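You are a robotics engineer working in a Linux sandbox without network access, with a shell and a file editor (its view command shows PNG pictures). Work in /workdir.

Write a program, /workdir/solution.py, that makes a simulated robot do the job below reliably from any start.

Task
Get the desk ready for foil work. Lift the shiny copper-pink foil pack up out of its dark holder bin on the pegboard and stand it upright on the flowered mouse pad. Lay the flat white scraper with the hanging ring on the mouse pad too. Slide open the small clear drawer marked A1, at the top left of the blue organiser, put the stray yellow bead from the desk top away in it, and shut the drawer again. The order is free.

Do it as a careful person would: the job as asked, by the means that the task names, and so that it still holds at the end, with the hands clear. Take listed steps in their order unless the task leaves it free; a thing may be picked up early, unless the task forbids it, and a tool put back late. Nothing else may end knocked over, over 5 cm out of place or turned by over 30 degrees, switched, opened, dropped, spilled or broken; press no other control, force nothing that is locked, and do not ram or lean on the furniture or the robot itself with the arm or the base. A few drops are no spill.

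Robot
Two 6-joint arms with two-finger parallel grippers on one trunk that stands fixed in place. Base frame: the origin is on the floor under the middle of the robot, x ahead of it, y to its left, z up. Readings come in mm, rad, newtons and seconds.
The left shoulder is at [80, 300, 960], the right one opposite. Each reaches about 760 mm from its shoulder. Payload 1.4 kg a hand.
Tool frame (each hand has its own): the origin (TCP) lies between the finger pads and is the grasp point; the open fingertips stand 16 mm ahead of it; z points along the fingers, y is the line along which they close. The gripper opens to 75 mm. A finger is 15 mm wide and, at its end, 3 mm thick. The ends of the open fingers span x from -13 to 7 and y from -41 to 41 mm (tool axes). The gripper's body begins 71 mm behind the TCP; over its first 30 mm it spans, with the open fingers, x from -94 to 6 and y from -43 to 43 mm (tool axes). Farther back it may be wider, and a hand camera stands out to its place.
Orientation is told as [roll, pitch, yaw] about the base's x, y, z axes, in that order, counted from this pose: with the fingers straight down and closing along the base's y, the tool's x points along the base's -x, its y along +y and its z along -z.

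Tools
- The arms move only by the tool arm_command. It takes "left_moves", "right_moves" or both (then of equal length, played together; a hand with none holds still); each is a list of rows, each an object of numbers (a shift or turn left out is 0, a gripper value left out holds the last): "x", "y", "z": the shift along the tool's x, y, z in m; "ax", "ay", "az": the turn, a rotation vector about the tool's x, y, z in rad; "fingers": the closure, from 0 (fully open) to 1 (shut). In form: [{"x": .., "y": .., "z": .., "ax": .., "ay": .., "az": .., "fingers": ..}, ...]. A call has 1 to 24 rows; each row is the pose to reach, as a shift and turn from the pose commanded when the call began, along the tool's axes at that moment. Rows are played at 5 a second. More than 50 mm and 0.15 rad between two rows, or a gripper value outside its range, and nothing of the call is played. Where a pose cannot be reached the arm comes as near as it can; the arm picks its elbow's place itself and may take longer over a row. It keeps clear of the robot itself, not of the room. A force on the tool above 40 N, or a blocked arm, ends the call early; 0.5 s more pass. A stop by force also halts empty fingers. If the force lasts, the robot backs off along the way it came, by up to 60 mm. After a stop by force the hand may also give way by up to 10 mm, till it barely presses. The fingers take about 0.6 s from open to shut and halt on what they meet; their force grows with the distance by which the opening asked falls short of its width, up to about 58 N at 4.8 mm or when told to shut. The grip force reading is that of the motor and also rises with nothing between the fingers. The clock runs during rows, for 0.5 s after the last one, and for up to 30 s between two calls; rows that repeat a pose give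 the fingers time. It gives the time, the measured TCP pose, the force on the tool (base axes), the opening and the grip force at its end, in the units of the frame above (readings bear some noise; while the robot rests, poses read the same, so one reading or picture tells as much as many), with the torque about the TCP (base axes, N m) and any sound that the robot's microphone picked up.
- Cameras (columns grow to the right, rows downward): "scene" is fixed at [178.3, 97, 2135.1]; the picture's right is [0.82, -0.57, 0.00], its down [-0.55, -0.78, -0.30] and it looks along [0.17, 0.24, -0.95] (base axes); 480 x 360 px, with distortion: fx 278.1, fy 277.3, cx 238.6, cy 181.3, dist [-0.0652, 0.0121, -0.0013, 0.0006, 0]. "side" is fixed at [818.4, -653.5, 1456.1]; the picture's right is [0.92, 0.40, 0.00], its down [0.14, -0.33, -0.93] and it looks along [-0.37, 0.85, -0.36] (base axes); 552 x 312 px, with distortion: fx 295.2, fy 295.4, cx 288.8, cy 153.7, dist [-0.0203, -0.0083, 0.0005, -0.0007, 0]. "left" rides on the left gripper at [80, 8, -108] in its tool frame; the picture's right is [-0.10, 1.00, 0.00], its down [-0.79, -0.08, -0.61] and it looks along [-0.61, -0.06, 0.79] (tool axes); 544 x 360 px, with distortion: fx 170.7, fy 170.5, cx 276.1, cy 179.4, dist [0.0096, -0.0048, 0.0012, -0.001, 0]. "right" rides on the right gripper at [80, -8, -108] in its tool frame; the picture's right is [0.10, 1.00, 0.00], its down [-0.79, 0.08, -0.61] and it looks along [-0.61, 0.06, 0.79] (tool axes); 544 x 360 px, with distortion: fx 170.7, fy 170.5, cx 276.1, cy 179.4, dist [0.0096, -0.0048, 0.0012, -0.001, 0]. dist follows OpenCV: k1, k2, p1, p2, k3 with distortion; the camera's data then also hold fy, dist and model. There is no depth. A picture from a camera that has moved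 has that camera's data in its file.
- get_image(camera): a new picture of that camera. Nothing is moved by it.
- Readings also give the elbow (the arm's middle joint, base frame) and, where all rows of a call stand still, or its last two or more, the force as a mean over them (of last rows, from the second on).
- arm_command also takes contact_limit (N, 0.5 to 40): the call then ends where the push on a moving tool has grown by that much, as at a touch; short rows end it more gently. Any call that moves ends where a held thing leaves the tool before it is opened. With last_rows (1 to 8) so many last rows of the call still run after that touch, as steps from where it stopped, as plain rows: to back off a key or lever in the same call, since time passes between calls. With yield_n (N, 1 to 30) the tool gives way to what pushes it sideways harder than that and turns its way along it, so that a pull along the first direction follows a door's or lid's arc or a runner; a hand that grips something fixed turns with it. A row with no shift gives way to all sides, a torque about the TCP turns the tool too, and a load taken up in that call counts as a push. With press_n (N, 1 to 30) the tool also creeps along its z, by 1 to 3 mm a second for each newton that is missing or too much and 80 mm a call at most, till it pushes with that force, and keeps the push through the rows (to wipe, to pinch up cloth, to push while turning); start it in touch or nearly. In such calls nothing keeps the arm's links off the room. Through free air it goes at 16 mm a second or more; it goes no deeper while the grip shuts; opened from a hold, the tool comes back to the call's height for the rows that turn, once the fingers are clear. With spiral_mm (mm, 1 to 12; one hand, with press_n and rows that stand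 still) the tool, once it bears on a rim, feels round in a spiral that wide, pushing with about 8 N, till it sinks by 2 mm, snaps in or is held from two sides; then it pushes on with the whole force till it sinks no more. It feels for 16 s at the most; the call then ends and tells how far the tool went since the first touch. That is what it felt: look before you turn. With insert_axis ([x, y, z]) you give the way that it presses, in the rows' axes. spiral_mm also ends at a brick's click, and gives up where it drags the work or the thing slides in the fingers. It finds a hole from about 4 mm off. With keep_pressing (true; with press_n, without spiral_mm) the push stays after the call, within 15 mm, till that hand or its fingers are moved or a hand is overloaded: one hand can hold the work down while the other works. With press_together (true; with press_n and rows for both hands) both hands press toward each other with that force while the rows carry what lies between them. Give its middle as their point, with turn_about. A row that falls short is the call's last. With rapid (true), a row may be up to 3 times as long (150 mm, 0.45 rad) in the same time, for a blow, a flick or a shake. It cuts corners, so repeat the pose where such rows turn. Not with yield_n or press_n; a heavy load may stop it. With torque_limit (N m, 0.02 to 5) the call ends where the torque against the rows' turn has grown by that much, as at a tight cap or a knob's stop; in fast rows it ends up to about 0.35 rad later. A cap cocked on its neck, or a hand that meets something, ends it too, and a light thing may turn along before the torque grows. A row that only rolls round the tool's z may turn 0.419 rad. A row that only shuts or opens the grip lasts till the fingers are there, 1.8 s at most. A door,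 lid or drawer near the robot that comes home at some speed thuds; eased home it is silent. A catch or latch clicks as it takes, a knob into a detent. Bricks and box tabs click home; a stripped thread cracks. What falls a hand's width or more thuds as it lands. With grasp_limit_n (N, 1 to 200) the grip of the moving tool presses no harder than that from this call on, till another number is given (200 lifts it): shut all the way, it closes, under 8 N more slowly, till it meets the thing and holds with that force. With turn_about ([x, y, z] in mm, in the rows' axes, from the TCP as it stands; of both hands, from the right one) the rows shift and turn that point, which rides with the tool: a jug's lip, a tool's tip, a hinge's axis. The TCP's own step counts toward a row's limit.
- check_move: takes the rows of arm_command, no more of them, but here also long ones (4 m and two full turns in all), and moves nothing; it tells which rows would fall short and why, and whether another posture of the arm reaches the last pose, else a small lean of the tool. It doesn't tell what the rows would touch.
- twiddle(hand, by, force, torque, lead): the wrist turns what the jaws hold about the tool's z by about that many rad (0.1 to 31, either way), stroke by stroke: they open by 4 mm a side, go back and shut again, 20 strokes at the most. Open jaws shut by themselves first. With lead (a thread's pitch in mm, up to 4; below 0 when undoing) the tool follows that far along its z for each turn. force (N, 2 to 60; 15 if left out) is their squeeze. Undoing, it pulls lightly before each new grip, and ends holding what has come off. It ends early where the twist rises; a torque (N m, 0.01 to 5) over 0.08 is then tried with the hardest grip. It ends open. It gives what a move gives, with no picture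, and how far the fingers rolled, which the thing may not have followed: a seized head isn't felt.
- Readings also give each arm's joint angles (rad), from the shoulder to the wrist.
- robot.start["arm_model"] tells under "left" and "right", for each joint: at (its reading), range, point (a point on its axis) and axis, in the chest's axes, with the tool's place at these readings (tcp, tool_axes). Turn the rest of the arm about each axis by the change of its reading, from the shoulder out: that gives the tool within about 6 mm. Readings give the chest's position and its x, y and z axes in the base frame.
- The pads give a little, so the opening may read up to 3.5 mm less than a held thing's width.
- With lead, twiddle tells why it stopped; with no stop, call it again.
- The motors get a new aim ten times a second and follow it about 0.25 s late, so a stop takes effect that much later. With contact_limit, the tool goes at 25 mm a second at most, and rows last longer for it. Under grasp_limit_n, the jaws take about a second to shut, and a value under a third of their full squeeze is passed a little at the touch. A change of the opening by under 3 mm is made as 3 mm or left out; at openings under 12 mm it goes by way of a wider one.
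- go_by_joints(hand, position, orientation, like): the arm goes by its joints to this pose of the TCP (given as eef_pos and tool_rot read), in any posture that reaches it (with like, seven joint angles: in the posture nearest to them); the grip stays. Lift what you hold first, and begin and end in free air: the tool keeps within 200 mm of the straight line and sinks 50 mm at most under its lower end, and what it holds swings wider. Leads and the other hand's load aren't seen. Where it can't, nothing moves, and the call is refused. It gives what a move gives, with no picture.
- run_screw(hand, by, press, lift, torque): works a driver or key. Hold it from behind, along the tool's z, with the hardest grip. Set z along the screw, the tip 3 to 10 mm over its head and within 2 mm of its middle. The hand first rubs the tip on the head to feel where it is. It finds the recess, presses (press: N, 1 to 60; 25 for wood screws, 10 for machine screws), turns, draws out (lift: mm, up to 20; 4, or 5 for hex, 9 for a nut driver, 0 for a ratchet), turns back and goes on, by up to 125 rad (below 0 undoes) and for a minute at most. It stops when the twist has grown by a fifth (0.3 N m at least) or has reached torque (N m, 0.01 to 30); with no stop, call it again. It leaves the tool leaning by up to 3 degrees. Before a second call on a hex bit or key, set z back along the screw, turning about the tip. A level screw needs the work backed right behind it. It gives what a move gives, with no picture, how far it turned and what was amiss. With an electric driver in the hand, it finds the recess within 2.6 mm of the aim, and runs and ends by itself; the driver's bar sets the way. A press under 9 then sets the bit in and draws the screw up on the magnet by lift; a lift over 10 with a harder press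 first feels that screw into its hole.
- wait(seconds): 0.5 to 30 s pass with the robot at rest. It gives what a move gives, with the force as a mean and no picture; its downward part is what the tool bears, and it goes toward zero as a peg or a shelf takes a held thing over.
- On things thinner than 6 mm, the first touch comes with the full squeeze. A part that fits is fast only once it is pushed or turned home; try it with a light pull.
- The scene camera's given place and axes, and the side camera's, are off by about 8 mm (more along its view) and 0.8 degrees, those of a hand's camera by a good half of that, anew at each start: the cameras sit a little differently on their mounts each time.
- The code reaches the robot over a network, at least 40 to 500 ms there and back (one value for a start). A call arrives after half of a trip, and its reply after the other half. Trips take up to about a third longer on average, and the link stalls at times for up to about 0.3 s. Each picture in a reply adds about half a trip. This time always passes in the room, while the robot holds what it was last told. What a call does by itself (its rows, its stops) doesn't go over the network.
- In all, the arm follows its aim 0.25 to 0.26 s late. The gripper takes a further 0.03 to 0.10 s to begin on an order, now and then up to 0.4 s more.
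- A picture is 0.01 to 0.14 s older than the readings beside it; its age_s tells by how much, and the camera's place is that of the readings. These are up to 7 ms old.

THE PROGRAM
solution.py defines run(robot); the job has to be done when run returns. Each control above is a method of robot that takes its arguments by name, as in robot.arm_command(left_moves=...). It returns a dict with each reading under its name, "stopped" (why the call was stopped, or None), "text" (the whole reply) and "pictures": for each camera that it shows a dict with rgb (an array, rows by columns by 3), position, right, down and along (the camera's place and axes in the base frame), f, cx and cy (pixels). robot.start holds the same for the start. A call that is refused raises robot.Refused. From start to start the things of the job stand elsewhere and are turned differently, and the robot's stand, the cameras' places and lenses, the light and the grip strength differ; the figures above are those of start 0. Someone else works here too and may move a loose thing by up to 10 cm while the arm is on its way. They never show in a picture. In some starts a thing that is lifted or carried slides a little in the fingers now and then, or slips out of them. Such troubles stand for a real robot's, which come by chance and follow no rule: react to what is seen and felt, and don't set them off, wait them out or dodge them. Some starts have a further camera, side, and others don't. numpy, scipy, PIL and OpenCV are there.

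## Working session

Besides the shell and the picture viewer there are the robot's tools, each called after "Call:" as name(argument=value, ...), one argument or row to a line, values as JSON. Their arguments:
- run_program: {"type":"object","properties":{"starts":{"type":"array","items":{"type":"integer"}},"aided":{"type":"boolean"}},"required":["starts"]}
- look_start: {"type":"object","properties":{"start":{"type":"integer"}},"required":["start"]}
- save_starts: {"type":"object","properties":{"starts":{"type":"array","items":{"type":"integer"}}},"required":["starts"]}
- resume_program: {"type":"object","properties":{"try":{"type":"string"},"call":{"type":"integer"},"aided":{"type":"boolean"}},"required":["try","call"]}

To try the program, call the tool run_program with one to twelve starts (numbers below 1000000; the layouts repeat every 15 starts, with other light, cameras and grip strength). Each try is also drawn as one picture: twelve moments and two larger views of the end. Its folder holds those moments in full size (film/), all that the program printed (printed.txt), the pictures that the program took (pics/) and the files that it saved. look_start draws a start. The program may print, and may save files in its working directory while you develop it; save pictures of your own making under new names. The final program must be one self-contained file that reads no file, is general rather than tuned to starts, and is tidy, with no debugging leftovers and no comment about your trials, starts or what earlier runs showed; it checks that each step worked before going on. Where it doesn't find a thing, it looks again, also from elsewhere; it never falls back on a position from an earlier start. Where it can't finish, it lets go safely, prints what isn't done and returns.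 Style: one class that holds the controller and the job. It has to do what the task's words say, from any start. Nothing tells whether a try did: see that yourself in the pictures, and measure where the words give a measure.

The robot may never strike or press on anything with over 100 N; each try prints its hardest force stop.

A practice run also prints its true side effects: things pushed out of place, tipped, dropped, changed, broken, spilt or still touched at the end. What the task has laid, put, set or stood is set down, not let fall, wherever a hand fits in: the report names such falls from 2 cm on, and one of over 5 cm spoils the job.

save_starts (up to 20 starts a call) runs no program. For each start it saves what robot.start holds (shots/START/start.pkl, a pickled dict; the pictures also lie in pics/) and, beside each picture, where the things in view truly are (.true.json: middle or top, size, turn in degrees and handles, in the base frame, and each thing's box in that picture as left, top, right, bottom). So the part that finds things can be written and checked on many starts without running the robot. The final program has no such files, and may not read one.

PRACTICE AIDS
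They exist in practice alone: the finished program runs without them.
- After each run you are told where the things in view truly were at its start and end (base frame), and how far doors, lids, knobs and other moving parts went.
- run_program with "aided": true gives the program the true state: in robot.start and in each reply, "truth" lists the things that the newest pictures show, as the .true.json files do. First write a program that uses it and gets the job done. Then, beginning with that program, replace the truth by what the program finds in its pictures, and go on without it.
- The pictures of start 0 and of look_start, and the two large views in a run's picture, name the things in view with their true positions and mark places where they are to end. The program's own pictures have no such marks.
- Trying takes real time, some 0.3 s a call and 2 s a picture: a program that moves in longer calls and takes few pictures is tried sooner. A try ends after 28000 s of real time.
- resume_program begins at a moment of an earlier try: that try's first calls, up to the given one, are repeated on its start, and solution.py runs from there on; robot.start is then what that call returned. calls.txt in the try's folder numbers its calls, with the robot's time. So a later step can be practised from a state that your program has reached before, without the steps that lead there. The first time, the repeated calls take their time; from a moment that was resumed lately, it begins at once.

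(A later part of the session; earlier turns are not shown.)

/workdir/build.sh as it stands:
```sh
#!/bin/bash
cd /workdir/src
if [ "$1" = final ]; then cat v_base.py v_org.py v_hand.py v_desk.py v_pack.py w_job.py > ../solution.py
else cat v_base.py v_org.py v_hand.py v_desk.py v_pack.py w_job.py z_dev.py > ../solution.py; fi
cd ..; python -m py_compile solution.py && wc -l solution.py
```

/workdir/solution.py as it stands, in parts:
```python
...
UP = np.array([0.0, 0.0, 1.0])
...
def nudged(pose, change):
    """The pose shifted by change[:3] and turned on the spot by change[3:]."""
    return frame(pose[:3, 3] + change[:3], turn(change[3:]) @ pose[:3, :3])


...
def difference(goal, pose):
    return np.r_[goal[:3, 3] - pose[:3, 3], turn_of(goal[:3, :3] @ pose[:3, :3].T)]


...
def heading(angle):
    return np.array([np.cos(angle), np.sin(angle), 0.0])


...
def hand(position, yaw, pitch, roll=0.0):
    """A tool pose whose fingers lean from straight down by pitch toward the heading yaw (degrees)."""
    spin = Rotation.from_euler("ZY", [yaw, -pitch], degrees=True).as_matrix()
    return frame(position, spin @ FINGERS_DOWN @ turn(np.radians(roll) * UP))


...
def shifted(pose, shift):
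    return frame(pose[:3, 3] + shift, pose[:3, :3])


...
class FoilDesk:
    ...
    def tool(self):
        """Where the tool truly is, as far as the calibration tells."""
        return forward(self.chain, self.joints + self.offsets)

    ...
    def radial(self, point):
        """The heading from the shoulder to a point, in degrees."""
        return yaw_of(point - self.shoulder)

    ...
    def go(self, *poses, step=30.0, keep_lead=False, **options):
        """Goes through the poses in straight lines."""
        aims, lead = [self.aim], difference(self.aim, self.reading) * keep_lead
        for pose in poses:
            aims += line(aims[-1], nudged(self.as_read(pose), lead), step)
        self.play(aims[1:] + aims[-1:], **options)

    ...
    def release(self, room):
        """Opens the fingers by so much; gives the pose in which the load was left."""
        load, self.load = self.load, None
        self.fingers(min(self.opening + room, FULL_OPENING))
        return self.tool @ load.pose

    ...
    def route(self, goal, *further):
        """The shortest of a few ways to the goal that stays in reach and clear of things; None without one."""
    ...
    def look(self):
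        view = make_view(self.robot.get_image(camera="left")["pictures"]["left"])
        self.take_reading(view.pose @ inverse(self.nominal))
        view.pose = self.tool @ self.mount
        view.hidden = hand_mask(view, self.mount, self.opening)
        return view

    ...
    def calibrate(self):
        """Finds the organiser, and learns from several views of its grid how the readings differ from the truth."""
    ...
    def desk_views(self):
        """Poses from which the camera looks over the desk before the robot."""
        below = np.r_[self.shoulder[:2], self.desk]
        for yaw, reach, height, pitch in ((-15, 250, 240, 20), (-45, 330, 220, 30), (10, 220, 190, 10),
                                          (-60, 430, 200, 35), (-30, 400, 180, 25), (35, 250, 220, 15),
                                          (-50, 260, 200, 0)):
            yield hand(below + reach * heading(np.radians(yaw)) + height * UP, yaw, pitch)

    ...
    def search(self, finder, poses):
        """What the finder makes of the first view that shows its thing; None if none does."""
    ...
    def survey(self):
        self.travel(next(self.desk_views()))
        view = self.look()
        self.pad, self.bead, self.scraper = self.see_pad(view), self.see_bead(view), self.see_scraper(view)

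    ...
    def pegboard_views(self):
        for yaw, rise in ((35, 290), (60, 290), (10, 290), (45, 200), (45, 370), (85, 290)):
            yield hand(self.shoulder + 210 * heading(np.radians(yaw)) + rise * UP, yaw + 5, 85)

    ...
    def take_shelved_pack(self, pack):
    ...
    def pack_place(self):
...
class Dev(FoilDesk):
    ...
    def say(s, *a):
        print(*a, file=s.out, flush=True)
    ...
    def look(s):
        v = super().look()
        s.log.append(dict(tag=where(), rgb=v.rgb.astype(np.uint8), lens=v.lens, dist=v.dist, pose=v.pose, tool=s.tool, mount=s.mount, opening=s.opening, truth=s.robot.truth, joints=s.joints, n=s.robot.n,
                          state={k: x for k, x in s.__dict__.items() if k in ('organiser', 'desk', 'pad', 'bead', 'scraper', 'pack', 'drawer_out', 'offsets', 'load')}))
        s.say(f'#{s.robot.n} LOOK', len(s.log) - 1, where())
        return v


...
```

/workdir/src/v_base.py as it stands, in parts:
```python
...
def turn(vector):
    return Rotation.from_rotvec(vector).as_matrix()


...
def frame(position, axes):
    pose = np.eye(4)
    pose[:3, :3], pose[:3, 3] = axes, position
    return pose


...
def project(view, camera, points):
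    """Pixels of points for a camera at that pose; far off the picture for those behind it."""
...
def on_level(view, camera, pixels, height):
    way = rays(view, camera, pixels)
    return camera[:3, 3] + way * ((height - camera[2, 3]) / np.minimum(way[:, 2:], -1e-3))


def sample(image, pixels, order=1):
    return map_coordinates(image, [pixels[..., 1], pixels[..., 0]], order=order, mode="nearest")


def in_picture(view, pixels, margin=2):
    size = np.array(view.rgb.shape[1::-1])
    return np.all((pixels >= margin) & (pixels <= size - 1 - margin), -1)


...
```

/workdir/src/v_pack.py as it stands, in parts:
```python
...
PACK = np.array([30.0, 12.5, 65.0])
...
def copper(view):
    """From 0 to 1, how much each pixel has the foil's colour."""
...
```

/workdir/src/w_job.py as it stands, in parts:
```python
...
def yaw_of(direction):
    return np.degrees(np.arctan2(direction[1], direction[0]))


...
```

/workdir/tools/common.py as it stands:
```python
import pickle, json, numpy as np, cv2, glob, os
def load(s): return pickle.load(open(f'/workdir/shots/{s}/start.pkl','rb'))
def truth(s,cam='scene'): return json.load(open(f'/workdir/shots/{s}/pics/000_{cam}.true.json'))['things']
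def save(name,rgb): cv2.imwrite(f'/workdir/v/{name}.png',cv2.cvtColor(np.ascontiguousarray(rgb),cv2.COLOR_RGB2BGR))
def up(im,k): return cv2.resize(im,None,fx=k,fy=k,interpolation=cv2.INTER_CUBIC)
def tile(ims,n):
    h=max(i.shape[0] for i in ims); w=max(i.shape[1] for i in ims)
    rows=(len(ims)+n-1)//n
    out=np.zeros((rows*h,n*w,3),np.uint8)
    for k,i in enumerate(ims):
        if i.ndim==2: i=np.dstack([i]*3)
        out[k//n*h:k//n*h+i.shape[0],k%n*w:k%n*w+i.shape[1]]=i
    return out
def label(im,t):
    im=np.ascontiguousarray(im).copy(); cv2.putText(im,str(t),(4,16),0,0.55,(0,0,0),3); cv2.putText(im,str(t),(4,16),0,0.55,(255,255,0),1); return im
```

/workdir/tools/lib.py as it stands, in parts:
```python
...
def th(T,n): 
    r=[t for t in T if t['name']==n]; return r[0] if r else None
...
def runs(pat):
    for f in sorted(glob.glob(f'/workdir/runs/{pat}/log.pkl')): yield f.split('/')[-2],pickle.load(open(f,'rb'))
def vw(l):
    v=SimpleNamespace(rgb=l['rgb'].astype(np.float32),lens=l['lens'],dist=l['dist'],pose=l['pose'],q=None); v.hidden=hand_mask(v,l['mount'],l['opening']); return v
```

View /workdir/v/a.png

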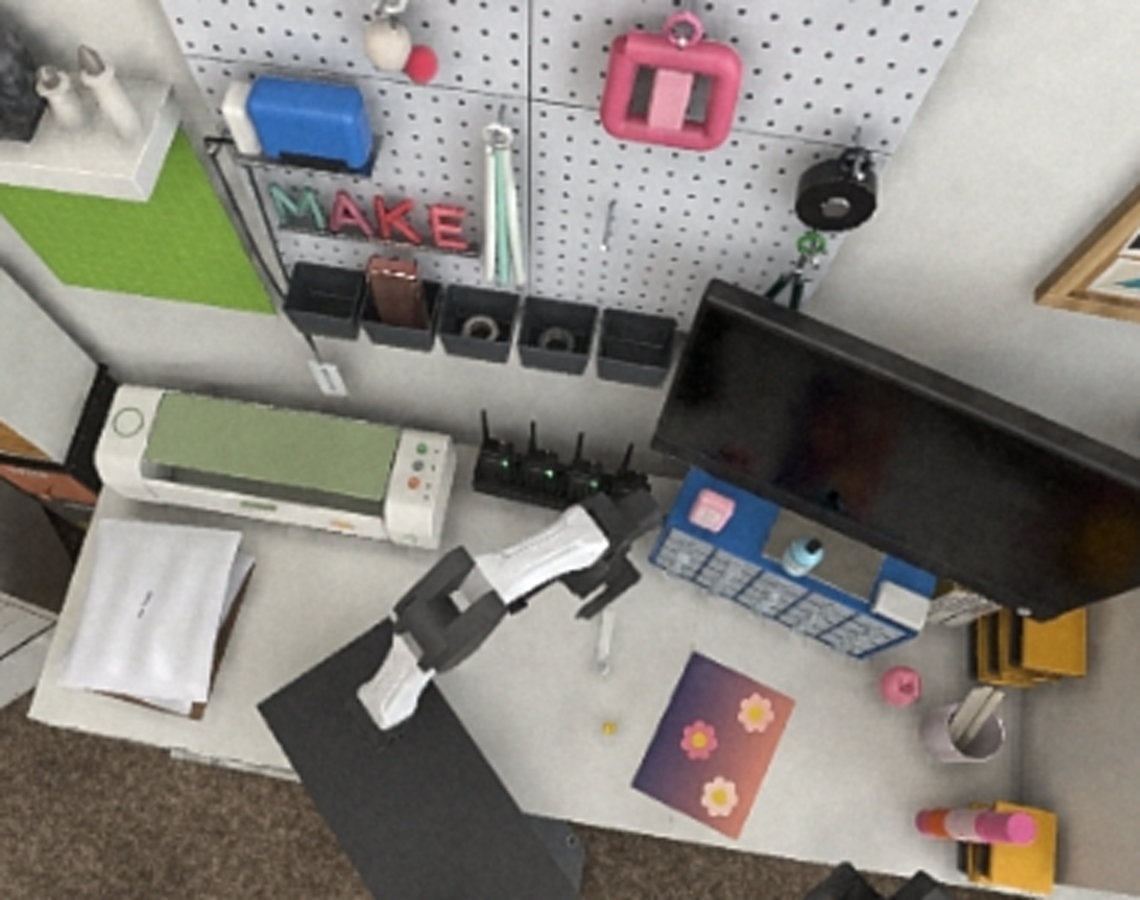

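```bash
cd /workdir; ./build.sh; cat > exp/e6.py <<'E'


def run(robot):
    d = Dev(robot)
    try:
        d.calibrate(); d.survey()
        rng = np.random.default_rng(int(robot.start['left_eef_pos'][0] * 10 + robot.start['left_eef_pos'][1] * 100))
        pack = d.search(find_shelved_pack, d.pegboard_views())
        d.take_shelved_pack(pack)
        via = hand(d.shoulder + 300 * heading(np.radians(15)) + 280 * UP, 15, 78)
        d.go(via)
        d.look()
        place = d.pack_place()
        t = rng.choice([0.0, 0.5, 1.0, 1.0])
        end = shifted(place, 60 * UP)
        if t: d.go(nudged(via, t * difference(end, via)))
        d.look()
        d.release(30); d.robot.wait(seconds=2); d.robot.n += 1
        d.go(shifted(d.tool, 90 * UP - 30 * d.tool[:3, 2]))
        seen = None
        for pose in d.desk_views():
            d.pack = None
            way = d.route(shifted(pose, 40 * UP))
            if way is not None:
                d.go(*way); d.look()
                for T in d.robot.truth:
                    if T['name'].startswith('foil'): seen = T
        print(t, seen)
        if seen:
            c = np.array(seen['centre'])
            for back, h, pitch, sw in ((90, 220, 25, 0), (0, 200, 0, 0), (0, 170, 0, 60), (0, 120 if seen['tilt'] > 30 else 160, -5, -50), (0, 70 if seen['tilt'] > 30 else 160, -5, 0)):
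                yaw = d.radial(c) + sw
                way = d.route(hand(np.r_[c[:2], d.desk + h] - back * heading(np.radians(yaw)), yaw, pitch))
                if way is not None:
                    d.go(*way); d.look()
    except Exception:
        d.say(traceback.format_exc()); print(traceback.format_exc()[-500:])
    pickle.dump(d.log, open('log.pkl', 'wb'))
E
cat exp/e6.py >> solution.py
```

```text
1386 solution.py
```

Call:
run_program(
  starts=[4,8,10,14,16,18],
  aided=true,
)

```text
start 4: the program ran to its end; ended at 97 s after 79 calls; force stops 0; side effects: foil pack tipped; foil pack was dropped, not set down; foil flake pack was let fall 10 cm into its place; picture: runs/013_start4/film.png
truly, at the start (base frame, mm): foil flake pack middle [379.0, 652.0, 1244.0], turned 132.0 degrees; mouse pad middle [478.0, -27.0, 736.0], turned 172.0 degrees; scraper middle [432.0, 220.0, 739.0], turned -45.0 degrees; bead organiser drawer middle [660.0, 283.0, 907.0], slid to 0.0 (shut 0.0, open 101.0); chunky bead middle [305.0, 103.0, 743.0], turned -138.0 degrees; bead organiser top row first drawer top [661.0, 284.0, 897.0], turned -61.0 degrees; two-way radio talk button middle [536.0, 474.0, 837.0], slid to -0.0 (shut 0.0, open 3.0); two-way radio middle [555.0, 453.0, 872.0], turned -49.0 degrees; two-way radio volume knob middle [515.0, 499.0, 883.0], turned to 0.0 degrees (shut 0.0, open 120.0); two-way radio middle [604.0, 396.0, 872.0], turned -49.0 degrees; two-way radio middle [506.0, 509.0, 872.0], turned -49.0 degrees; two-way radio talk button middle [488.0, 530.0, 837.0], slid to -0.0 (shut 0.0, open 3.0); hand cream tube middle [624.0, 260.0, 1000.0], turned -61.0 degrees; radio charger middle [530.0, 481.0, 757.0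], turned -49.0 degrees; bead organiser drawer middle [660.0, 283.0, 858.0], slid to 0.0 (shut 0.0, open 101.0); two-way radio volume knob middle [465.0, 556.0, 883.0], turned to 0.0 degrees (shut 0.0, open 120.0)
truly, at the end (base frame, mm): foil flake pack middle [456.0, 26.0, 750.0], turned 54.0 degrees; mouse pad middle [478.0, -27.0, 736.0], turned 172.0 degrees; scraper middle [432.0, 220.0, 739.0], turned -45.0 degrees; bead organiser drawer middle [660.0, 283.0, 907.0], slid to 0.0 (shut 0.0, open 101.0); chunky bead middle [305.0, 103.0, 743.0], turned -138.0 degrees; bead organiser top row first drawer top [661.0, 284.0, 897.0], turned -61.0 degrees; spray glue can middle [686.0, -325.0, 870.0], turned -45.0 degrees; hand cream tube middle [624.0, 260.0, 1000.0], turned -61.0 degrees; hand gel bottle middle [693.0, 132.0, 1003.0], turned -45.0 degrees; sealed snap tub middle [732.0, -400.0, 834.0], turned -48.0 degrees; bead tube middle [641.0, 280.0, 857.0], turned 30.0 degrees; bead organiser drawer middle [697.0, 216.0, 907.0], slid to 0.0 (shut 0.0, open 101.0); sealed snap tub middle [732.0, -400.0, 768.0], turned -43.0 degrees; bead tube middle [641.0, 280.0, 808.0], turned 30.0 degrees; bead organiser drawer middle [660.0, 283.0, 858.0], slid to 0.0 (shut 0.0, open 101.0); bead organiser drawer middle [697.0, 216.0, 858.0], slid to 0.0 (shut 0.0, open 101.0)
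truly, parts that move: bead organiser drawer slides from 0 (shut) to 101 (open) mm: 0 at the start, 0 to 0 on the way, 0 at the end; two-way radio talk button slides from 0 (shut) to 3 (open) mm: -0 at the start, -0 to -0 on the way, -0 at the end; two-way radio volume knob turns from 0 (shut) to 120 (open) degrees: 0 at the start, 0 to 0 on the way, 0 at the end; two-way radio volume knob turns from 0 (shut) to 120 (open) degrees: 0 at the start, 0 to 0 on the way, 0 at the end; two-way radio volume knob turns from 0 (shut) to 120 (open) degrees: 0 at the start, 0 to 0 on the way, 0 at the end; two-way radio volume knob turns from 0 (shut) to 120 (open) degrees: 0 at the start, 0 to 0 on the way, 0 at the end; two-way radio volume knob turns from 0 (shut) to 120 (open) degrees: 0 at the start, 0 to 0 on the way, 0 at the end; vinyl plotter go button slides from 0 (shut) to 3 (open) mm: -0 at the start, -0 to -0 on the way, -0 at the end
1.0 {'name': 'foil flake pack', 'centre': [456.0, 26.0, 750.0], 'size': [60.0, 25.0, 130.0], 'yaw': 54.0, 'tilt': 90, 'foot_top_z': [738.0, 763.0]}

start 8: the program ran to its end; ended at 116 s after 96 calls; force stops 0; side effects: foil pack tipped; plotter is still touched; radio is still touched; foil pack was dropped, not set down; foil flake pack was let fall 36 cm into its place; picture: runs/013_start8/film.png
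truly, at the start (base frame, mm): foil flake pack middle [320.0, 658.0, 1244.0], turned -45.0 degrees; mouse pad middle [460.0, -26.0, 736.0], turned 154.0 degrees; scraper middle [362.0, 220.0, 739.0], turned -45.0 degrees; bead organiser drawer middle [589.0, 283.0, 907.0], slid to 0.0 (shut 0.0, open 101.0); chunky bead middle [249.0, 71.0, 743.0], turned 7.0 degrees; spray glue can middle [615.0, -325.0, 870.0], turned -45.0 degrees; two-way radio volume knob middle [444.0, 499.0, 883.0], turned to 0.0 degrees (shut 0.0, open 120.0); two-way radio middle [484.0, 453.0, 872.0], turned -49.0 degrees; two-way radio middle [533.0, 396.0, 872.0], turned -49.0 degrees; two-way radio middle [435.0, 509.0, 872.0], turned -49.0 degrees; two-way radio talk button middle [417.0, 530.0, 837.0], slid to -0.0 (shut 0.0, open 3.0); two-way radio volume knob middle [395.0, 556.0, 883.0], turned to 0.0 degrees (shut 0.0, open 120.0); radio charger middle [460.0, 481.0, 757.0], turned -49.0 degrees; hand cream tube middle [554.0, 260.0, 1000.0], turned -61.0 degrees; bead organiser drawer middle [589.0, 283.0, 858.0], slid to 0.0 (shut 0.0, open 101.0); sealed snap tub middle [661.0, -400.0, 834.0], turned -48.0 degrees
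truly, at the end (base frame, mm): foil flake pack middle [290.0, 517.0, 747.0], turned 130.0 degrees; mouse pad middle [460.0, -26.0, 736.0], turned 154.0 degrees; scraper middle [362.0, 220.0, 739.0], turned -45.0 degrees; bead organiser drawer middle [589.0, 283.0, 907.0], slid to 0.0 (shut 0.0, open 101.0); two-way radio middle [397.0, 598.0, 874.0], turned -47.0 degrees; two-way radio middle [433.0, 502.0, 872.0], turned -50.0 degrees; vinyl plotter go button middle [240.0, 587.0, 882.0], slid to -0.0 (shut 0.0, open 3.0); vinyl plotter load button middle [261.0, 608.0, 882.0], slid to -0.0 (shut 0.0, open 3.0); vinyl plotter power button middle [283.0, 629.0, 882.0], slid to -0.0 (shut 0.0, open 3.0); two-way radio volume knob middle [441.0, 492.0, 884.0], turned to 0.0 degrees (shut 0.0, open 120.0); two-way radio talk button middle [466.0, 474.0, 837.0], slid to -0.0 (shut 0.0, open 3.0); radio charger middle [460.0, 481.0, 757.0], turned -49.0 degrees; two-way radio middle [484.0, 453.0, 872.0], turned -49.0 degrees; two-way radio volume knob middle [492.0, 443.0, 883.0], turned to 0.0 degrees (shut 0.0, open 120.0); two-way radio talk button middle [515.0, 417.0, 837.0], slid to -0.0 (shut 0.0, open 3.0); spray glue can middle [615.0, -325.0, 870.0], turned -45.0 degrees
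truly, parts that move: bead organiser drawer slides from 0 (shut) to 101 (open) mm: 0 at the start, 0 to 0 on the way, 0 at the end; two-way radio volume knob turns from 0 (shut) to 120 (open) degrees: 0 at the start, 0 to 0 on the way, 0 at the end; two-way radio talk button slides from 0 (shut) to 3 (open) mm: -0 at the start, -0 to -0 on the way, -0 at the end; two-way radio volume knob turns from 0 (shut) to 120 (open) degrees: 0 at the start, 0 to 0 on the way, 0 at the end; two-way radio volume knob turns from 0 (shut) to 120 (open) degrees: 0 at the start, 0 to 0 on the way, 0 at the end; two-way radio volume knob turns from 0 (shut) to 120 (open) degrees: 0 at the start, 0 to 0 on the way, 0 at the end; two-way radio volume knob turns from 0 (shut) to 120 (open) degrees: 0 at the start, 0 to 0 on the way, 0 at the end; pliers moving handle turns from 0 (shut) to 35 (open) degrees: -0 at the start, -0 to -0 on the way, -0 at the end
0.0 {'name': 'foil flake pack', 'centre': [290.0, 517.0, 747.0], 'size': [60.0, 25.0, 130.0], 'yaw': 130.0, 'tilt': 90, 'foot_top_z': [735.0, 760.0]}

start 10: the program ran to its end; ended at 95 s after 77 calls; force stops 0; side effects: foil pack tipped; foil pack was dropped, not set down; foil flake pack was let fall 11 cm into its place; picture: runs/013_start10/film.png
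truly, at the start (base frame, mm): foil flake pack middle [426.0, 623.0, 1244.0], turned -45.0 degrees; mouse pad middle [543.0, -76.0, 736.0], turned -114.0 degrees; scraper middle [468.0, 185.0, 739.0], turned -45.0 degrees; bead organiser drawer middle [696.0, 248.0, 907.0], slid to 0.0 (shut 0.0, open 101.0); chunky bead middle [361.0, 12.0, 743.0], turned 127.0 degrees; bead organiser top row first drawer top [697.0, 248.0, 897.0], turned -61.0 degrees; two-way radio volume knob middle [550.0, 464.0, 883.0], turned to 0.0 degrees (shut 0.0, open 120.0); two-way radio middle [590.0, 418.0, 872.0], turned -49.0 degrees; two-way radio middle [541.0, 473.0, 872.0], turned -49.0 degrees; two-way radio talk button middle [523.0, 495.0, 837.0], slid to -0.0 (shut 0.0, open 3.0); two-way radio volume knob middle [501.0, 520.0, 883.0], turned to 0.0 degrees (shut 0.0, open 120.0); two-way radio volume knob middle [648.0, 351.0, 883.0], turned to 0.0 degrees (shut 0.0, open 120.0); two-way radio middle [639.0, 361.0, 872.0], turned -49.0 degrees; two-way radio middle [492.0, 530.0, 872.0], turned -49.0 degrees; radio charger middle [566.0, 445.0, 757.0], turned -49.0 degrees; two-way radio talk button middle [474.0, 551.0, 837.0], slid to -0.0 (shut 0.0, open 3.0)
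truly, at the end (base frame, mm): foil flake pack middle [489.0, -52.0, 750.0], turned -129.0 degrees; mouse pad middle [543.0, -76.0, 736.0], turned -114.0 degrees; scraper middle [468.0, 185.0, 739.0], turned -45.0 degrees; bead organiser drawer middle [696.0, 248.0, 907.0], slid to 0.0 (shut 0.0, open 101.0); chunky bead middle [361.0, 12.0, 743.0], turned 127.0 degrees; bead organiser top row first drawer top [697.0, 248.0, 897.0], turned -61.0 degrees; spray glue can middle [721.0, -361.0, 870.0], turned -45.0 degrees; hand gel bottle middle [728.0, 97.0, 1003.0], turned -45.0 degrees; hand cream tube middle [660.0, 225.0, 1000.0], turned -61.0 degrees; bead tube middle [713.0, 178.0, 857.0], turned 30.0 degrees; bead organiser drawer middle [733.0, 181.0, 907.0], slid to 0.0 (shut 0.0, open 101.0); bead organiser drawer middle [770.0, 114.0, 907.0], slid to 0.0 (shut 0.0, open 101.0); bead tube middle [714.0, 178.0, 808.0], turned 28.0 degrees; bead organiser drawer middle [733.0, 181.0, 858.0], slid to 0.0 (shut 0.0, open 101.0); bead organiser drawer middle [696.0, 248.0, 858.0], slid to 0.0 (shut 0.0, open 101.0); bead tube middle [676.0, 244.0, 808.0], turned 30.0 degrees
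truly, parts that move: bead organiser drawer slides from 0 (shut) to 101 (open) mm: 0 at the start, 0 to 0 on the way, 0 at the end; two-way radio volume knob turns from 0 (shut) to 120 (open) degrees: 0 at the start, 0 to 0 on the way, 0 at the end; two-way radio talk button slides from 0 (shut) to 3 (open) mm: -0 at the start, -0 to -0 on the way, -0 at the end; two-way radio volume knob turns from 0 (shut) to 120 (open) degrees: 0 at the start, 0 to 0 on the way, 0 at the end; two-way radio volume knob turns from 0 (shut) to 120 (open) degrees: 0 at the start, 0 to 0 on the way, 0 at the end; vinyl plotter go button slides from 0 (shut) to 3 (open) mm: -0 at the start, -0 to -0 on the way, -0 at the end; two-way radio volume knob turns from 0 (shut) to 120 (open) degrees: 0 at the start, 0 to 0 on the way, 0 at the end; vinyl plotter load button slides from 0 (shut) to 3 (open) mm: -0 at the start, -0 to -0 on the way, -0 at the end
1.0 {'name': 'foil flake pack', 'centre': [489.0, -52.0, 750.0], 'size': [60.0, 25.0, 130.0], 'yaw': -129.0, 'tilt': 90, 'foot_top_z': [738.0, 763.0]}

start 14: the program ran to its end; ended at 90 s after 75 calls; force stops 0; side effects: foil pack was dropped, not set down; foil flake pack was let fall 5 cm into its place; picture: runs/013_start14/film.png
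truly, at the start (base frame, mm): foil flake pack middle [426.0, 694.0, 1244.0], turned -45.0 degrees; mouse pad middle [559.0, -34.0, 736.0], turned -12.0 degrees; scraper middle [468.0, 256.0, 739.0], turned -45.0 degrees; bead organiser drawer middle [696.0, 318.0, 907.0], slid to 0.0 (shut 0.0, open 101.0); chunky bead middle [280.0, 52.0, 743.0], turned 150.0 degrees; two-way radio talk button middle [572.0, 509.0, 837.0], slid to -0.0 (shut 0.0, open 3.0); two-way radio middle [590.0, 488.0, 872.0], turned -49.0 degrees; two-way radio volume knob middle [550.0, 534.0, 883.0], turned to 0.0 degrees (shut 0.0, open 120.0); hand cream tube middle [660.0, 295.0, 1000.0], turned -61.0 degrees; two-way radio middle [639.0, 432.0, 872.0], turned -49.0 degrees; two-way radio middle [541.0, 544.0, 872.0], turned -49.0 degrees; two-way radio talk button middle [523.0, 565.0, 837.0], slid to -0.0 (shut 0.0, open 3.0); bead organiser drawer middle [696.0, 318.0, 858.0], slid to 0.0 (shut 0.0, open 101.0); radio charger middle [566.0, 516.0, 757.0], turned -49.0 degrees; bead organiser drawer middle [696.0, 318.0, 809.0], slid to 0.0 (shut 0.0, open 101.0); two-way radio volume knob middle [501.0, 591.0, 883.0], turned to 0.0 degrees (shut 0.0, open 120.0)
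truly, at the end (base frame, mm): foil flake pack middle [608.0, -40.0, 803.0], turned -120.0 degrees; mouse pad middle [559.0, -34.0, 736.0], turned -12.0 degrees; scraper middle [468.0, 256.0, 739.0], turned -45.0 degrees; bead organiser drawer middle [696.0, 318.0, 907.0], slid to 0.0 (shut 0.0, open 101.0); chunky bead middle [280.0, 52.0, 743.0], turned 150.0 degrees; two-way radio volume knob middle [501.0, 591.0, 883.0], turned to 0.0 degrees (shut 0.0, open 120.0); spray glue can middle [721.0, -290.0, 870.0], turned -45.0 degrees; two-way radio volume knob middle [550.0, 534.0, 883.0], turned to 0.0 degrees (shut 0.0, open 120.0); two-way radio middle [492.0, 601.0, 872.0], turned -49.0 degrees; two-way radio middle [541.0, 544.0, 872.0], turned -49.0 degrees; sealed snap tub middle [767.0, -364.0, 834.0], turned -48.0 degrees; vinyl plotter front tray door middle [128.0, 750.0, 813.0], turned to 0.0 degrees (shut 0.0, open 90.0); two-way radio middle [590.0, 488.0, 872.0], turned -49.0 degrees; sealed snap tub middle [767.0, -364.0, 768.0], turned -43.0 degrees; vinyl plotter lid middle [192.0, 815.0, 876.0], turned to -0.0 degrees (shut 0.0, open 92.0); radio charger middle [566.0, 516.0, 757.0], turned -49.0 degrees
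truly, parts that move: bead organiser drawer slides from 0 (shut) to 101 (open) mm: 0 at the start, 0 to 0 on the way, 0 at the end; two-way radio talk button slides from 0 (shut) to 3 (open) mm: -0 at the start, -0 to -0 on the way, -0 at the end; two-way radio volume knob turns from 0 (shut) to 120 (open) degrees: 0 at the start, 0 to 0 on the way, 0 at the end; two-way radio volume knob turns from 0 (shut) to 120 (open) degrees: 0 at the start, 0 to 0 on the way, 0 at the end; two-way radio volume knob turns from 0 (shut) to 120 (open) degrees: 0 at the start, 0 to 0 on the way, 0 at the end; two-way radio volume knob turns from 0 (shut) to 120 (open) degrees: 0 at the start, 0 to 0 on the way, 0 at the end; two-way radio volume knob turns from 0 (shut) to 120 (open) degrees: 0 at the start, 0 to 0 on the way, 0 at the end; vinyl plotter go button slides from 0 (shut) to 3 (open) mm: -0 at the start, -0 to -0 on the way, -0 at the end
1.0 {'name': 'foil flake pack', 'centre': [608.0, -40.0, 803.0], 'size': [60.0, 25.0, 130.0], 'yaw': -120.0, 'tilt': 0, 'foot_top_z': [738.0, 868.0]}

start 16: the program ran to its end; ended at 129 s after 85 calls; force stops 0; side effects: foil pack tipped; plotter lid is still touched; plotter door is still touched; foil pack was dropped, not set down; picture: runs/013_start16/film.png
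truly, at the start (base frame, mm): foil flake pack middle [391.0, 729.0, 1244.0], turned -45.0 degrees; mouse pad middle [500.0, -30.0, 736.0], turned -107.0 degrees; scraper middle [432.0, 291.0, 739.0], turned -45.0 degrees; bead organiser drawer middle [660.0, 354.0, 907.0], slid to 0.0 (shut 0.0, open 101.0); chunky bead middle [303.0, 199.0, 743.0], turned 138.0 degrees; hand cream tube middle [624.0, 331.0, 1000.0], turned -61.0 degrees; two-way radio volume knob middle [563.0, 514.0, 883.0], turned to 0.0 degrees (shut 0.0, open 120.0); bead organiser drawer middle [660.0, 354.0, 858.0], slid to 0.0 (shut 0.0, open 101.0); two-way radio middle [604.0, 467.0, 872.0], turned -49.0 degrees; two-way radio middle [555.0, 524.0, 872.0], turned -49.0 degrees; bead organiser drawer middle [660.0, 354.0, 809.0], slid to 0.0 (shut 0.0, open 101.0); two-way radio talk button middle [536.0, 545.0, 837.0], slid to -0.0 (shut 0.0, open 3.0); two-way radio volume knob middle [515.0, 570.0, 883.0], turned to 0.0 degrees (shut 0.0, open 120.0); spray glue can middle [686.0, -255.0, 870.0], turned -45.0 degrees; bead organiser drawer middle [660.0, 354.0, 760.0], slid to 0.0 (shut 0.0, open 101.0); bead organiser drawer middle [697.0, 287.0, 907.0], slid to 0.0 (shut 0.0, open 101.0)
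truly, at the end (base frame, mm): foil flake pack middle [155.0, 622.0, 765.0], turned -133.0 degrees; mouse pad middle [500.0, -30.0, 736.0], turned -107.0 degrees; scraper middle [432.0, 291.0, 739.0], turned -45.0 degrees; bead organiser drawer middle [660.0, 354.0, 907.0], slid to 0.0 (shut 0.0, open 101.0); vinyl plotter go button middle [311.0, 658.0, 882.0], slid to -0.0 (shut 0.0, open 3.0); vinyl plotter load button middle [332.0, 679.0, 882.0], slid to -0.0 (shut 0.0, open 3.0); vinyl plotter front tray door middle [93.0, 786.0, 813.0], turned to 0.0 degrees (shut 0.0, open 90.0); vinyl plotter power button middle [354.0, 700.0, 882.0], slid to -0.0 (shut 0.0, open 3.0); vinyl plotter middle [149.0, 842.0, 807.0], turned -45.0 degrees; vinyl plotter lid middle [157.0, 850.0, 876.0], turned to -0.0 degrees (shut 0.0, open 92.0); spray glue can middle [686.0, -255.0, 870.0], turned -45.0 degrees; two-way radio middle [457.0, 636.0, 872.0], turned -49.0 degrees; two-way radio volume knob middle [465.0, 626.0, 883.0], turned to 0.0 degrees (shut 0.0, open 120.0); two-way radio talk button middle [488.0, 601.0, 837.0], slid to -0.0 (shut 0.0, open 3.0); sealed snap tub middle [732.0, -329.0, 834.0], turned -48.0 degrees; two-way radio middle [506.0, 579.0, 872.0], turned -49.0 degrees
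truly, parts that move: bead organiser drawer slides from 0 (shut) to 101 (open) mm: 0 at the start, 0 to 0 on the way, 0 at the end; two-way radio volume knob turns from 0 (shut) to 120 (open) degrees: 0 at the start, 0 to 0 on the way, 0 at the end; two-way radio talk button slides from 0 (shut) to 3 (open) mm: -0 at the start, -0 to -0 on the way, -0 at the end; two-way radio volume knob turns from 0 (shut) to 120 (open) degrees: 0 at the start, 0 to 0 on the way, 0 at the end; two-way radio volume knob turns from 0 (shut) to 120 (open) degrees: 0 at the start, 0 to 0 on the way, 0 at the end; two-way radio volume knob turns from 0 (shut) to 120 (open) degrees: 0 at the start, 0 to 0 on the way, 0 at the end; pliers moving handle turns from 0 (shut) to 35 (open) degrees: -0 at the start, -0 to -0 on the way, -0 at the end; vinyl plotter go button slides from 0 (shut) to 3 (open) mm: -0 at the start, -0 to -0 on the way, -0 at the end
0.0 {'name': 'foil flake pack', 'centre': [155.0, 622.0, 765.0], 'size': [60.0, 25.0, 130.0], 'yaw': -133.0, 'tilt': 90, 'foot_top_z': [735.0, 795.0]}

start 18: the program ran to its end; ended at 100 s after 74 calls; force stops 0; side effects: foil pack tipped; foil pack was dropped, not set down; foil flake pack was let fall 9 cm into its place; picture: runs/013_start18/film.png
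truly, at the start (base frame, mm): foil flake pack middle [391.0, 588.0, 1244.0], turned -45.0 degrees; mouse pad middle [447.0, -127.0, 736.0], turned -131.0 degrees; scraper middle [432.0, 150.0, 739.0], turned -45.0 degrees; bead organiser drawer middle [660.0, 212.0, 907.0], slid to 0.0 (shut 0.0, open 101.0); chunky bead middle [412.0, 45.0, 743.0], turned -148.0 degrees; bead organiser top row first drawer top [661.0, 213.0, 897.0], turned -61.0 degrees; two-way radio middle [506.0, 438.0, 872.0], turned -49.0 degrees; two-way radio talk button middle [488.0, 459.0, 837.0], slid to -0.0 (shut 0.0, open 3.0); two-way radio middle [555.0, 382.0, 872.0], turned -49.0 degrees; two-way radio volume knob middle [465.0, 485.0, 883.0], turned to 0.0 degrees (shut 0.0, open 120.0); two-way radio middle [457.0, 495.0, 872.0], turned -49.0 degrees; radio charger middle [530.0, 410.0, 757.0], turned -49.0 degrees; two-way radio middle [604.0, 326.0, 872.0], turned -49.0 degrees; two-way radio talk button middle [438.0, 516.0, 837.0], slid to -0.0 (shut 0.0, open 3.0); hand cream tube middle [624.0, 189.0, 1000.0], turned -61.0 degrees; bead organiser drawer middle [660.0, 212.0, 858.0], slid to 0.0 (shut 0.0, open 101.0)
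truly, at the end (base frame, mm): foil flake pack middle [358.0, -75.0, 750.0], turned -144.0 degrees; mouse pad middle [447.0, -127.0, 736.0], turned -131.0 degrees; scraper middle [432.0, 150.0, 739.0], turned -45.0 degrees; bead organiser drawer middle [660.0, 212.0, 907.0], slid to 0.0 (shut 0.0, open 101.0); chunky bead middle [412.0, 45.0, 743.0], turned -148.0 degrees; bead organiser top row first drawer top [661.0, 213.0, 897.0], turned -61.0 degrees; spray glue can middle [686.0, -396.0, 870.0], turned -45.0 degrees; sealed snap tub middle [732.0, -470.0, 834.0], turned -48.0 degrees; hand cream tube middle [624.0, 189.0, 1000.0], turned -61.0 degrees; sealed snap tub middle [732.0, -470.0, 768.0], turned -43.0 degrees; hand gel bottle middle [693.0, 61.0, 1003.0], turned -45.0 degrees; paper folder middle [802.0, -285.0, 809.0], turned -38.0 degrees; apple paperweight middle [781.0, -196.0, 765.0], turned -45.0 degrees; folder cup middle [803.0, -308.0, 785.0], turned -45.0 degrees; paper folder middle [816.0, -294.0, 806.0], turned -45.0 degrees; bead organiser drawer middle [697.0, 146.0, 907.0], slid to 0.0 (shut 0.0, open 101.0)
truly, parts that move: bead organiser drawer slides from 0 (shut) to 101 (open) mm: 0 at the start, 0 to 0 on the way, 0 at the end; two-way radio talk button slides from 0 (shut) to 3 (open) mm: -0 at the start, -0 to -0 on the way, -0 at the end; two-way radio volume knob turns from 0 (shut) to 120 (open) degrees: 0 at the start, 0 to 0 on the way, 0 at the end; two-way radio volume knob turns from 0 (shut) to 120 (open) degrees: 0 at the start, 0 to 0 on the way, 0 at the end; two-way radio volume knob turns from 0 (shut) to 120 (open) degrees: 0 at the start, 0 to 0 on the way, 0 at the end; vinyl plotter go button slides from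 0 (shut) to 3 (open) mm: -0 at the start, -0 to -0 on the way, -0 at the end; two-way radio volume knob turns from 0 (shut) to 120 (open) degrees: 0 at the start, 0 to 0 on the way, 0 at the end; two-way radio volume knob turns from 0 (shut) to 120 (open) degrees: 0 at the start, 0 to 0 on the way, 0 at the end
1.0 {'name': 'foil flake pack', 'centre': [358.0, -75.0, 750.0], 'size': [60.0, 25.0, 130.0], 'yaw': -144.0, 'tilt': 92, 'foot_top_z': [735.0, 765.0]}
```

```bash
cd /workdir/tools; cat > i2.py <<'E'
from lib import *
ims=[]
for n,L in runs('013*'):
    for k in (len(L)-5,len(L)-4,len(L)-1):
        l=L[k]; v=vw(l)
        ims.append(label(np.vstack([l['rgb'][10:250,150:400],np.dstack([(copper(v)*255).astype(np.uint8)[10:250,150:400]]*3)])[::-1,::-1],f'{n[-7:]} {k}'))
save('a',tile(ims,6)[:1440])
E
python i2.py
```

```text
(no output)
```

View /workdir/v/a.png

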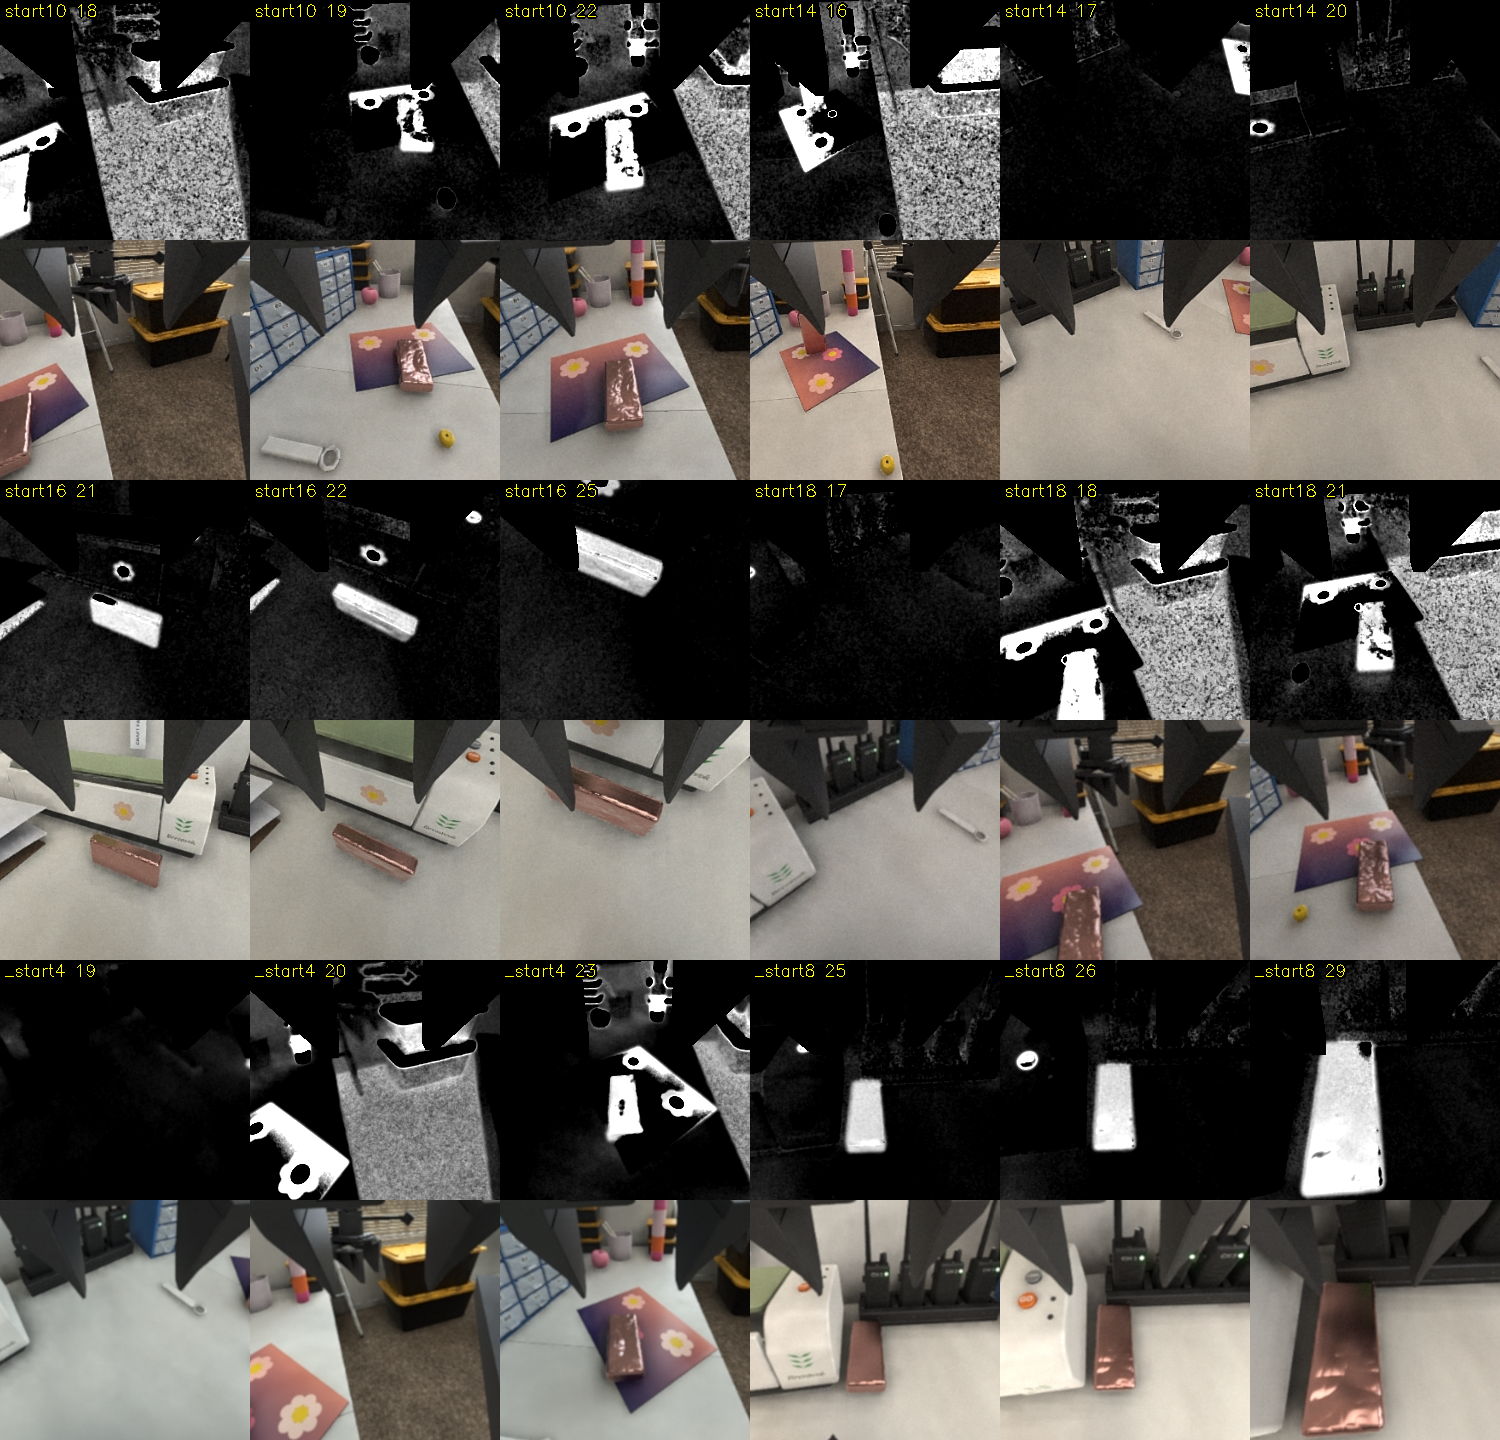

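```bash
cd /workdir; cat >> src/v_pack.py <<'E'


# Points on the pack's twelve edges, as shares of its half size, and the two faces that meet at each.
EDGE_POINTS = np.array([np.insert(2.0 * np.array(signs) - 1, axis, along)
                        for axis, count in enumerate((4, 2, 8)) for signs in np.ndindex(2, 2)
                        for along in (np.arange(count) + 0.5) * 1.7 / count - 0.85])
EDGE_FACES = np.trunc(EDGE_POINTS)
# The pack standing, lying flat and lying on its narrow side.
POSTURES = (np.eye(3), turn([np.pi / 2, 0, 0]), turn([0, np.pi / 2, 0]))


def outline_scores(view, layers, places, axes, inset):
    """For the pack at each place, the share of its outline that has foil inside and another colour outside."""
    facing = ((view.pose[:3, 3] - places) @ axes)[:, None] * EDGE_FACES > PACK
    rows, points = np.nonzero(facing.sum(2) == 1)
    values, seen = [], True
    for side in (-inset, inset):
        pixels = project(view, view.pose, places[rows] + ((EDGE_POINTS * PACK + side * EDGE_FACES) @ axes.T)[points])
        pixels = np.clip(pixels, 0, np.array(view.hidden.shape[::-1]) - 1).round().astype(int)
        values.append(layers[pixels[:, 1], pixels[:, 0]])
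        seen &= in_picture(view, pixels, 1) & ~view.hidden[pixels[:, 1], pixels[:, 0]]
    inner, outer = values
    contrast = np.maximum(np.linalg.norm(inner[:, :3] - outer[:, :3], axis=1) / 0.45, inner[:, 3] - outer[:, 3])
    good = np.minimum(contrast, 1) * inner[:, 3] * seen
    counts = [np.bincount(rows, weights, len(places)) for weights in (good, seen, np.ones(len(rows)))]
    return counts[0] / (np.maximum(counts[1], 0.7 * counts[2]) + 1)


def find_loose_pack(view, centre, half, level):
    """The pose of the pack where it stands or lies on that level."""
    foil = cv2.GaussianBlur(cv2.morphologyEx(copper(view), cv2.MORPH_CLOSE, np.ones((7, 7))), (0, 0), 0.8)
    layers = np.dstack([np.log(cv2.GaussianBlur(view.rgb, (0, 0), 1.0) + 15), foil])
    ticks = np.arange(-half, half + 1, 8.0)
    found = []
    for posture in POSTURES:
        height = level + np.abs(posture[2]) @ PACK
        places = np.array([(centre[0] + x, centre[1] + y, height) for x in ticks for y in ticks])
        pixels = project(view, view.pose, places)
        places = places[in_picture(view, pixels) & (sample(foil, pixels) > 0.4)]
        if not len(places):
            continue
        angles = np.arange(0, np.pi, np.pi / 24)
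        scores = np.array([outline_scores(view, layers, places, turn(a * UP) @ posture, 6) for a in angles])
        for best in np.argsort(-scores.max(0))[:4]:
            def miss(x):
                place, axes = np.array([[x[0], x[1], height]]), turn(x[2] * UP) @ posture
                return -np.mean([outline_scores(view, layers, place, axes, inset) for inset in (2, 3.5, 5)])

            start = np.r_[places[best, :2], angles[scores[:, best].argmax()]]
            fit = minimize(miss, start, method="Nelder-Mead", options={
                "initial_simplex": start + np.vstack([np.zeros(3), np.diag([5, 5, 0.1])]), "xatol": 0.2, "fatol": 0.01})
            found.append((-fit.fun, frame((*fit.x[:2], height), turn(fit.x[2] * UP) @ posture)))
    score, pose = max(found, key=lambda f: f[0], default=(0, None))
    view.q = (round(score, 2), pose)
    return pose if score > 0.6 else None
E
cd tools; cat > i3.py <<'E'
from lib import *
import sys
for n,L in runs(sys.argv[1]):
    out=[]
    for k,l in enumerate(L):
        T=th(l['truth'] or [],'foil flake pack'); st=l['state']
        loose=(n.startswith('013') and k>=15) or st.get('pack') is not None
        if st.get('load') or st.get('desk') is None or not(loose or k in(8,22,27)) or l['tool'][2,3]>1100: continue
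        v=vw(l); t=time.time(); c=on_level(v,v.pose,[(v.lens[0,2],v.lens[1,2]-30)],st['desk'])[0]
        find_loose_pack(v,c,300,st['desk']+1.5); s,p=v.q
        if T and T['centre'][2]<900 and p is not None:
            P=th(l['truth'],'mouse pad'); off=st['pad'][:3,3]-P['centre'] if P else np.zeros(3)
            e=p[:3,3]-off-T['centre']; ya=(yaw_of(p[:3,0] if abs(p[2,0])<.5 else p[:3,2])-T['yaw']+45)%90-45
            out.append(f"{k}:{s:.2f} e{np.linalg.norm(e[:2]):.0f} z{e[2]:.0f} a{ya:.0f}")
        else: out.append(f"{k}:[{s:.2f}]")
    print(n,' | '.join(out), f'{time.time()-t:.1f}s' if out else '')
E
python i3.py '01[123]*'
```

```text
011_start1 8:[0.42] | 22:[0.65] | 27:[0.69] | 33:0.00 e91722 z-38 a-2 | 34:0.78 e393 z-56 a-5 1.4s
011_start5 8:[0.48] | 22:[0.47] | 27:[0.76] | 32:0.01 e98265 z-56 a-18 | 33:0.80 e337 z-56 a-11 1.6s
012_start11 8:[0.50] | 22:[0.00] | 27:[0.43] | 37:0.01 e124854 z-38 a-8 | 38:0.80 e368 z-56 a29 1.5s
012_start12 8:[0.45] | 22:[0.59] | 27:[0.59] | 33:0.01 e105593 z-38 a2 | 34:0.58 e1 z-4 a8 1.0s
012_start2 8:[0.52] | 22:[0.66] | 27:[0.71] | 33:0.00 e109977 z-38 a-5 | 34:0.84 e486 z-56 a35 1.2s
012_start4  
012_start6 8:[0.69] | 22:[0.53] | 27:[0.56] | 33:0.01 e91082 z-38 a-6 | 34:0.68 e353 z-56 a5 1.1s
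012_start7 8:[0.69] | 22:[0.62] | 27:[0.61] | 33:0.02 e112556 z-38 a-2 | 34:0.69 e7 z-4 a-42 1.0s
012_start8  
012_start9 8:[0.51] | 22:[0.76] | 27:[0.68] | 33:0.01 e126702 z-38 a-1 | 34:0.82 e449 z-56 a-1 1.4s
013_start10 8:[0.46] | 15:0.73 e35 z14 a9 | 16:0.76 e552 z-3 a-10 | 17:0.44 e125 z50 a-12 | 18:0.52 e511 z50 a-19 | 19:0.69 e12 z14 a6 | 20:0.14 e705 z50 a21 | 21:0.71 e11 z14 a-1 | 22:0.83 e536 z-3 a-7 1.3s
013_start14 8:[0.80] | 15:0.72 e119 z-56 a21 | 16:0.75 e423 z-56 a-9 | 17:0.65 e140 z-38 a21 | 18:0.74 e528 z-38 a-9 | 19:0.70 e65 z-56 a19 | 20:0.18 e828 z-4 a33 0.4s
013_start16 8:[0.46] | 15:0.46 e811 z-18 a-2 | 16:0.75 e1174 z-18 a-1 | 17:0.41 e584 z-0 a0 | 18:0.58 e1139 z-0 a12 | 19:0.62 e1160 z-18 a-2 | 20:0.66 e11 z-0 a-6 | 21:0.69 e11 z-0 a-8 | 22:0.56 e9 z-0 a-5 | 23:0.79 e15 z-0 a-4 | 24:0.64 e9 z-0 a-6 | 25:0.60 e14 z-0 a-5 0.5s
013_start18 8:[0.49] | 15:0.41 e97 z50 a10 | 16:0.70 e607 z-3 a2 | 17:0.20 e685 z50 a-30 | 18:0.67 e364 z14 a14 | 19:0.56 e206 z14 a12 | 20:0.14 e669 z50 a-38 | 21:0.74 e631 z-3 a3 1.5s
013_start4 8:[0.00] | 17:0.67 e29 z50 a-25 | 18:0.70 e583 z-3 a-13 | 19:0.51 e31 z14 a4 | 20:0.60 e555 z14 a-24 | 21:0.70 e18 z50 a-24 | 22:0.14 e727 z14 a43 | 23:0.62 e18 z50 a14 1.0s
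013_start8 8:[0.00] | 18:0.53 e617 z0 a26 | 19:0.75 e1036 z0 a2 | 20:0.63 e5 z0 a1 | 21:0.61 e876 z18 a4 | 22:0.63 e775 z18 a7 | 23:0.64 e3 z0 a2 | 24:0.63 e631 z0 a26 | 25:0.65 e1 z0 a-1 | 26:0.74 e38 z52 a4 | 27:0.67 e1 z0 a1 | 28:0.80 e32 z52 a-1 | 29:0.77 e3 z0 a-1 0.4s
```

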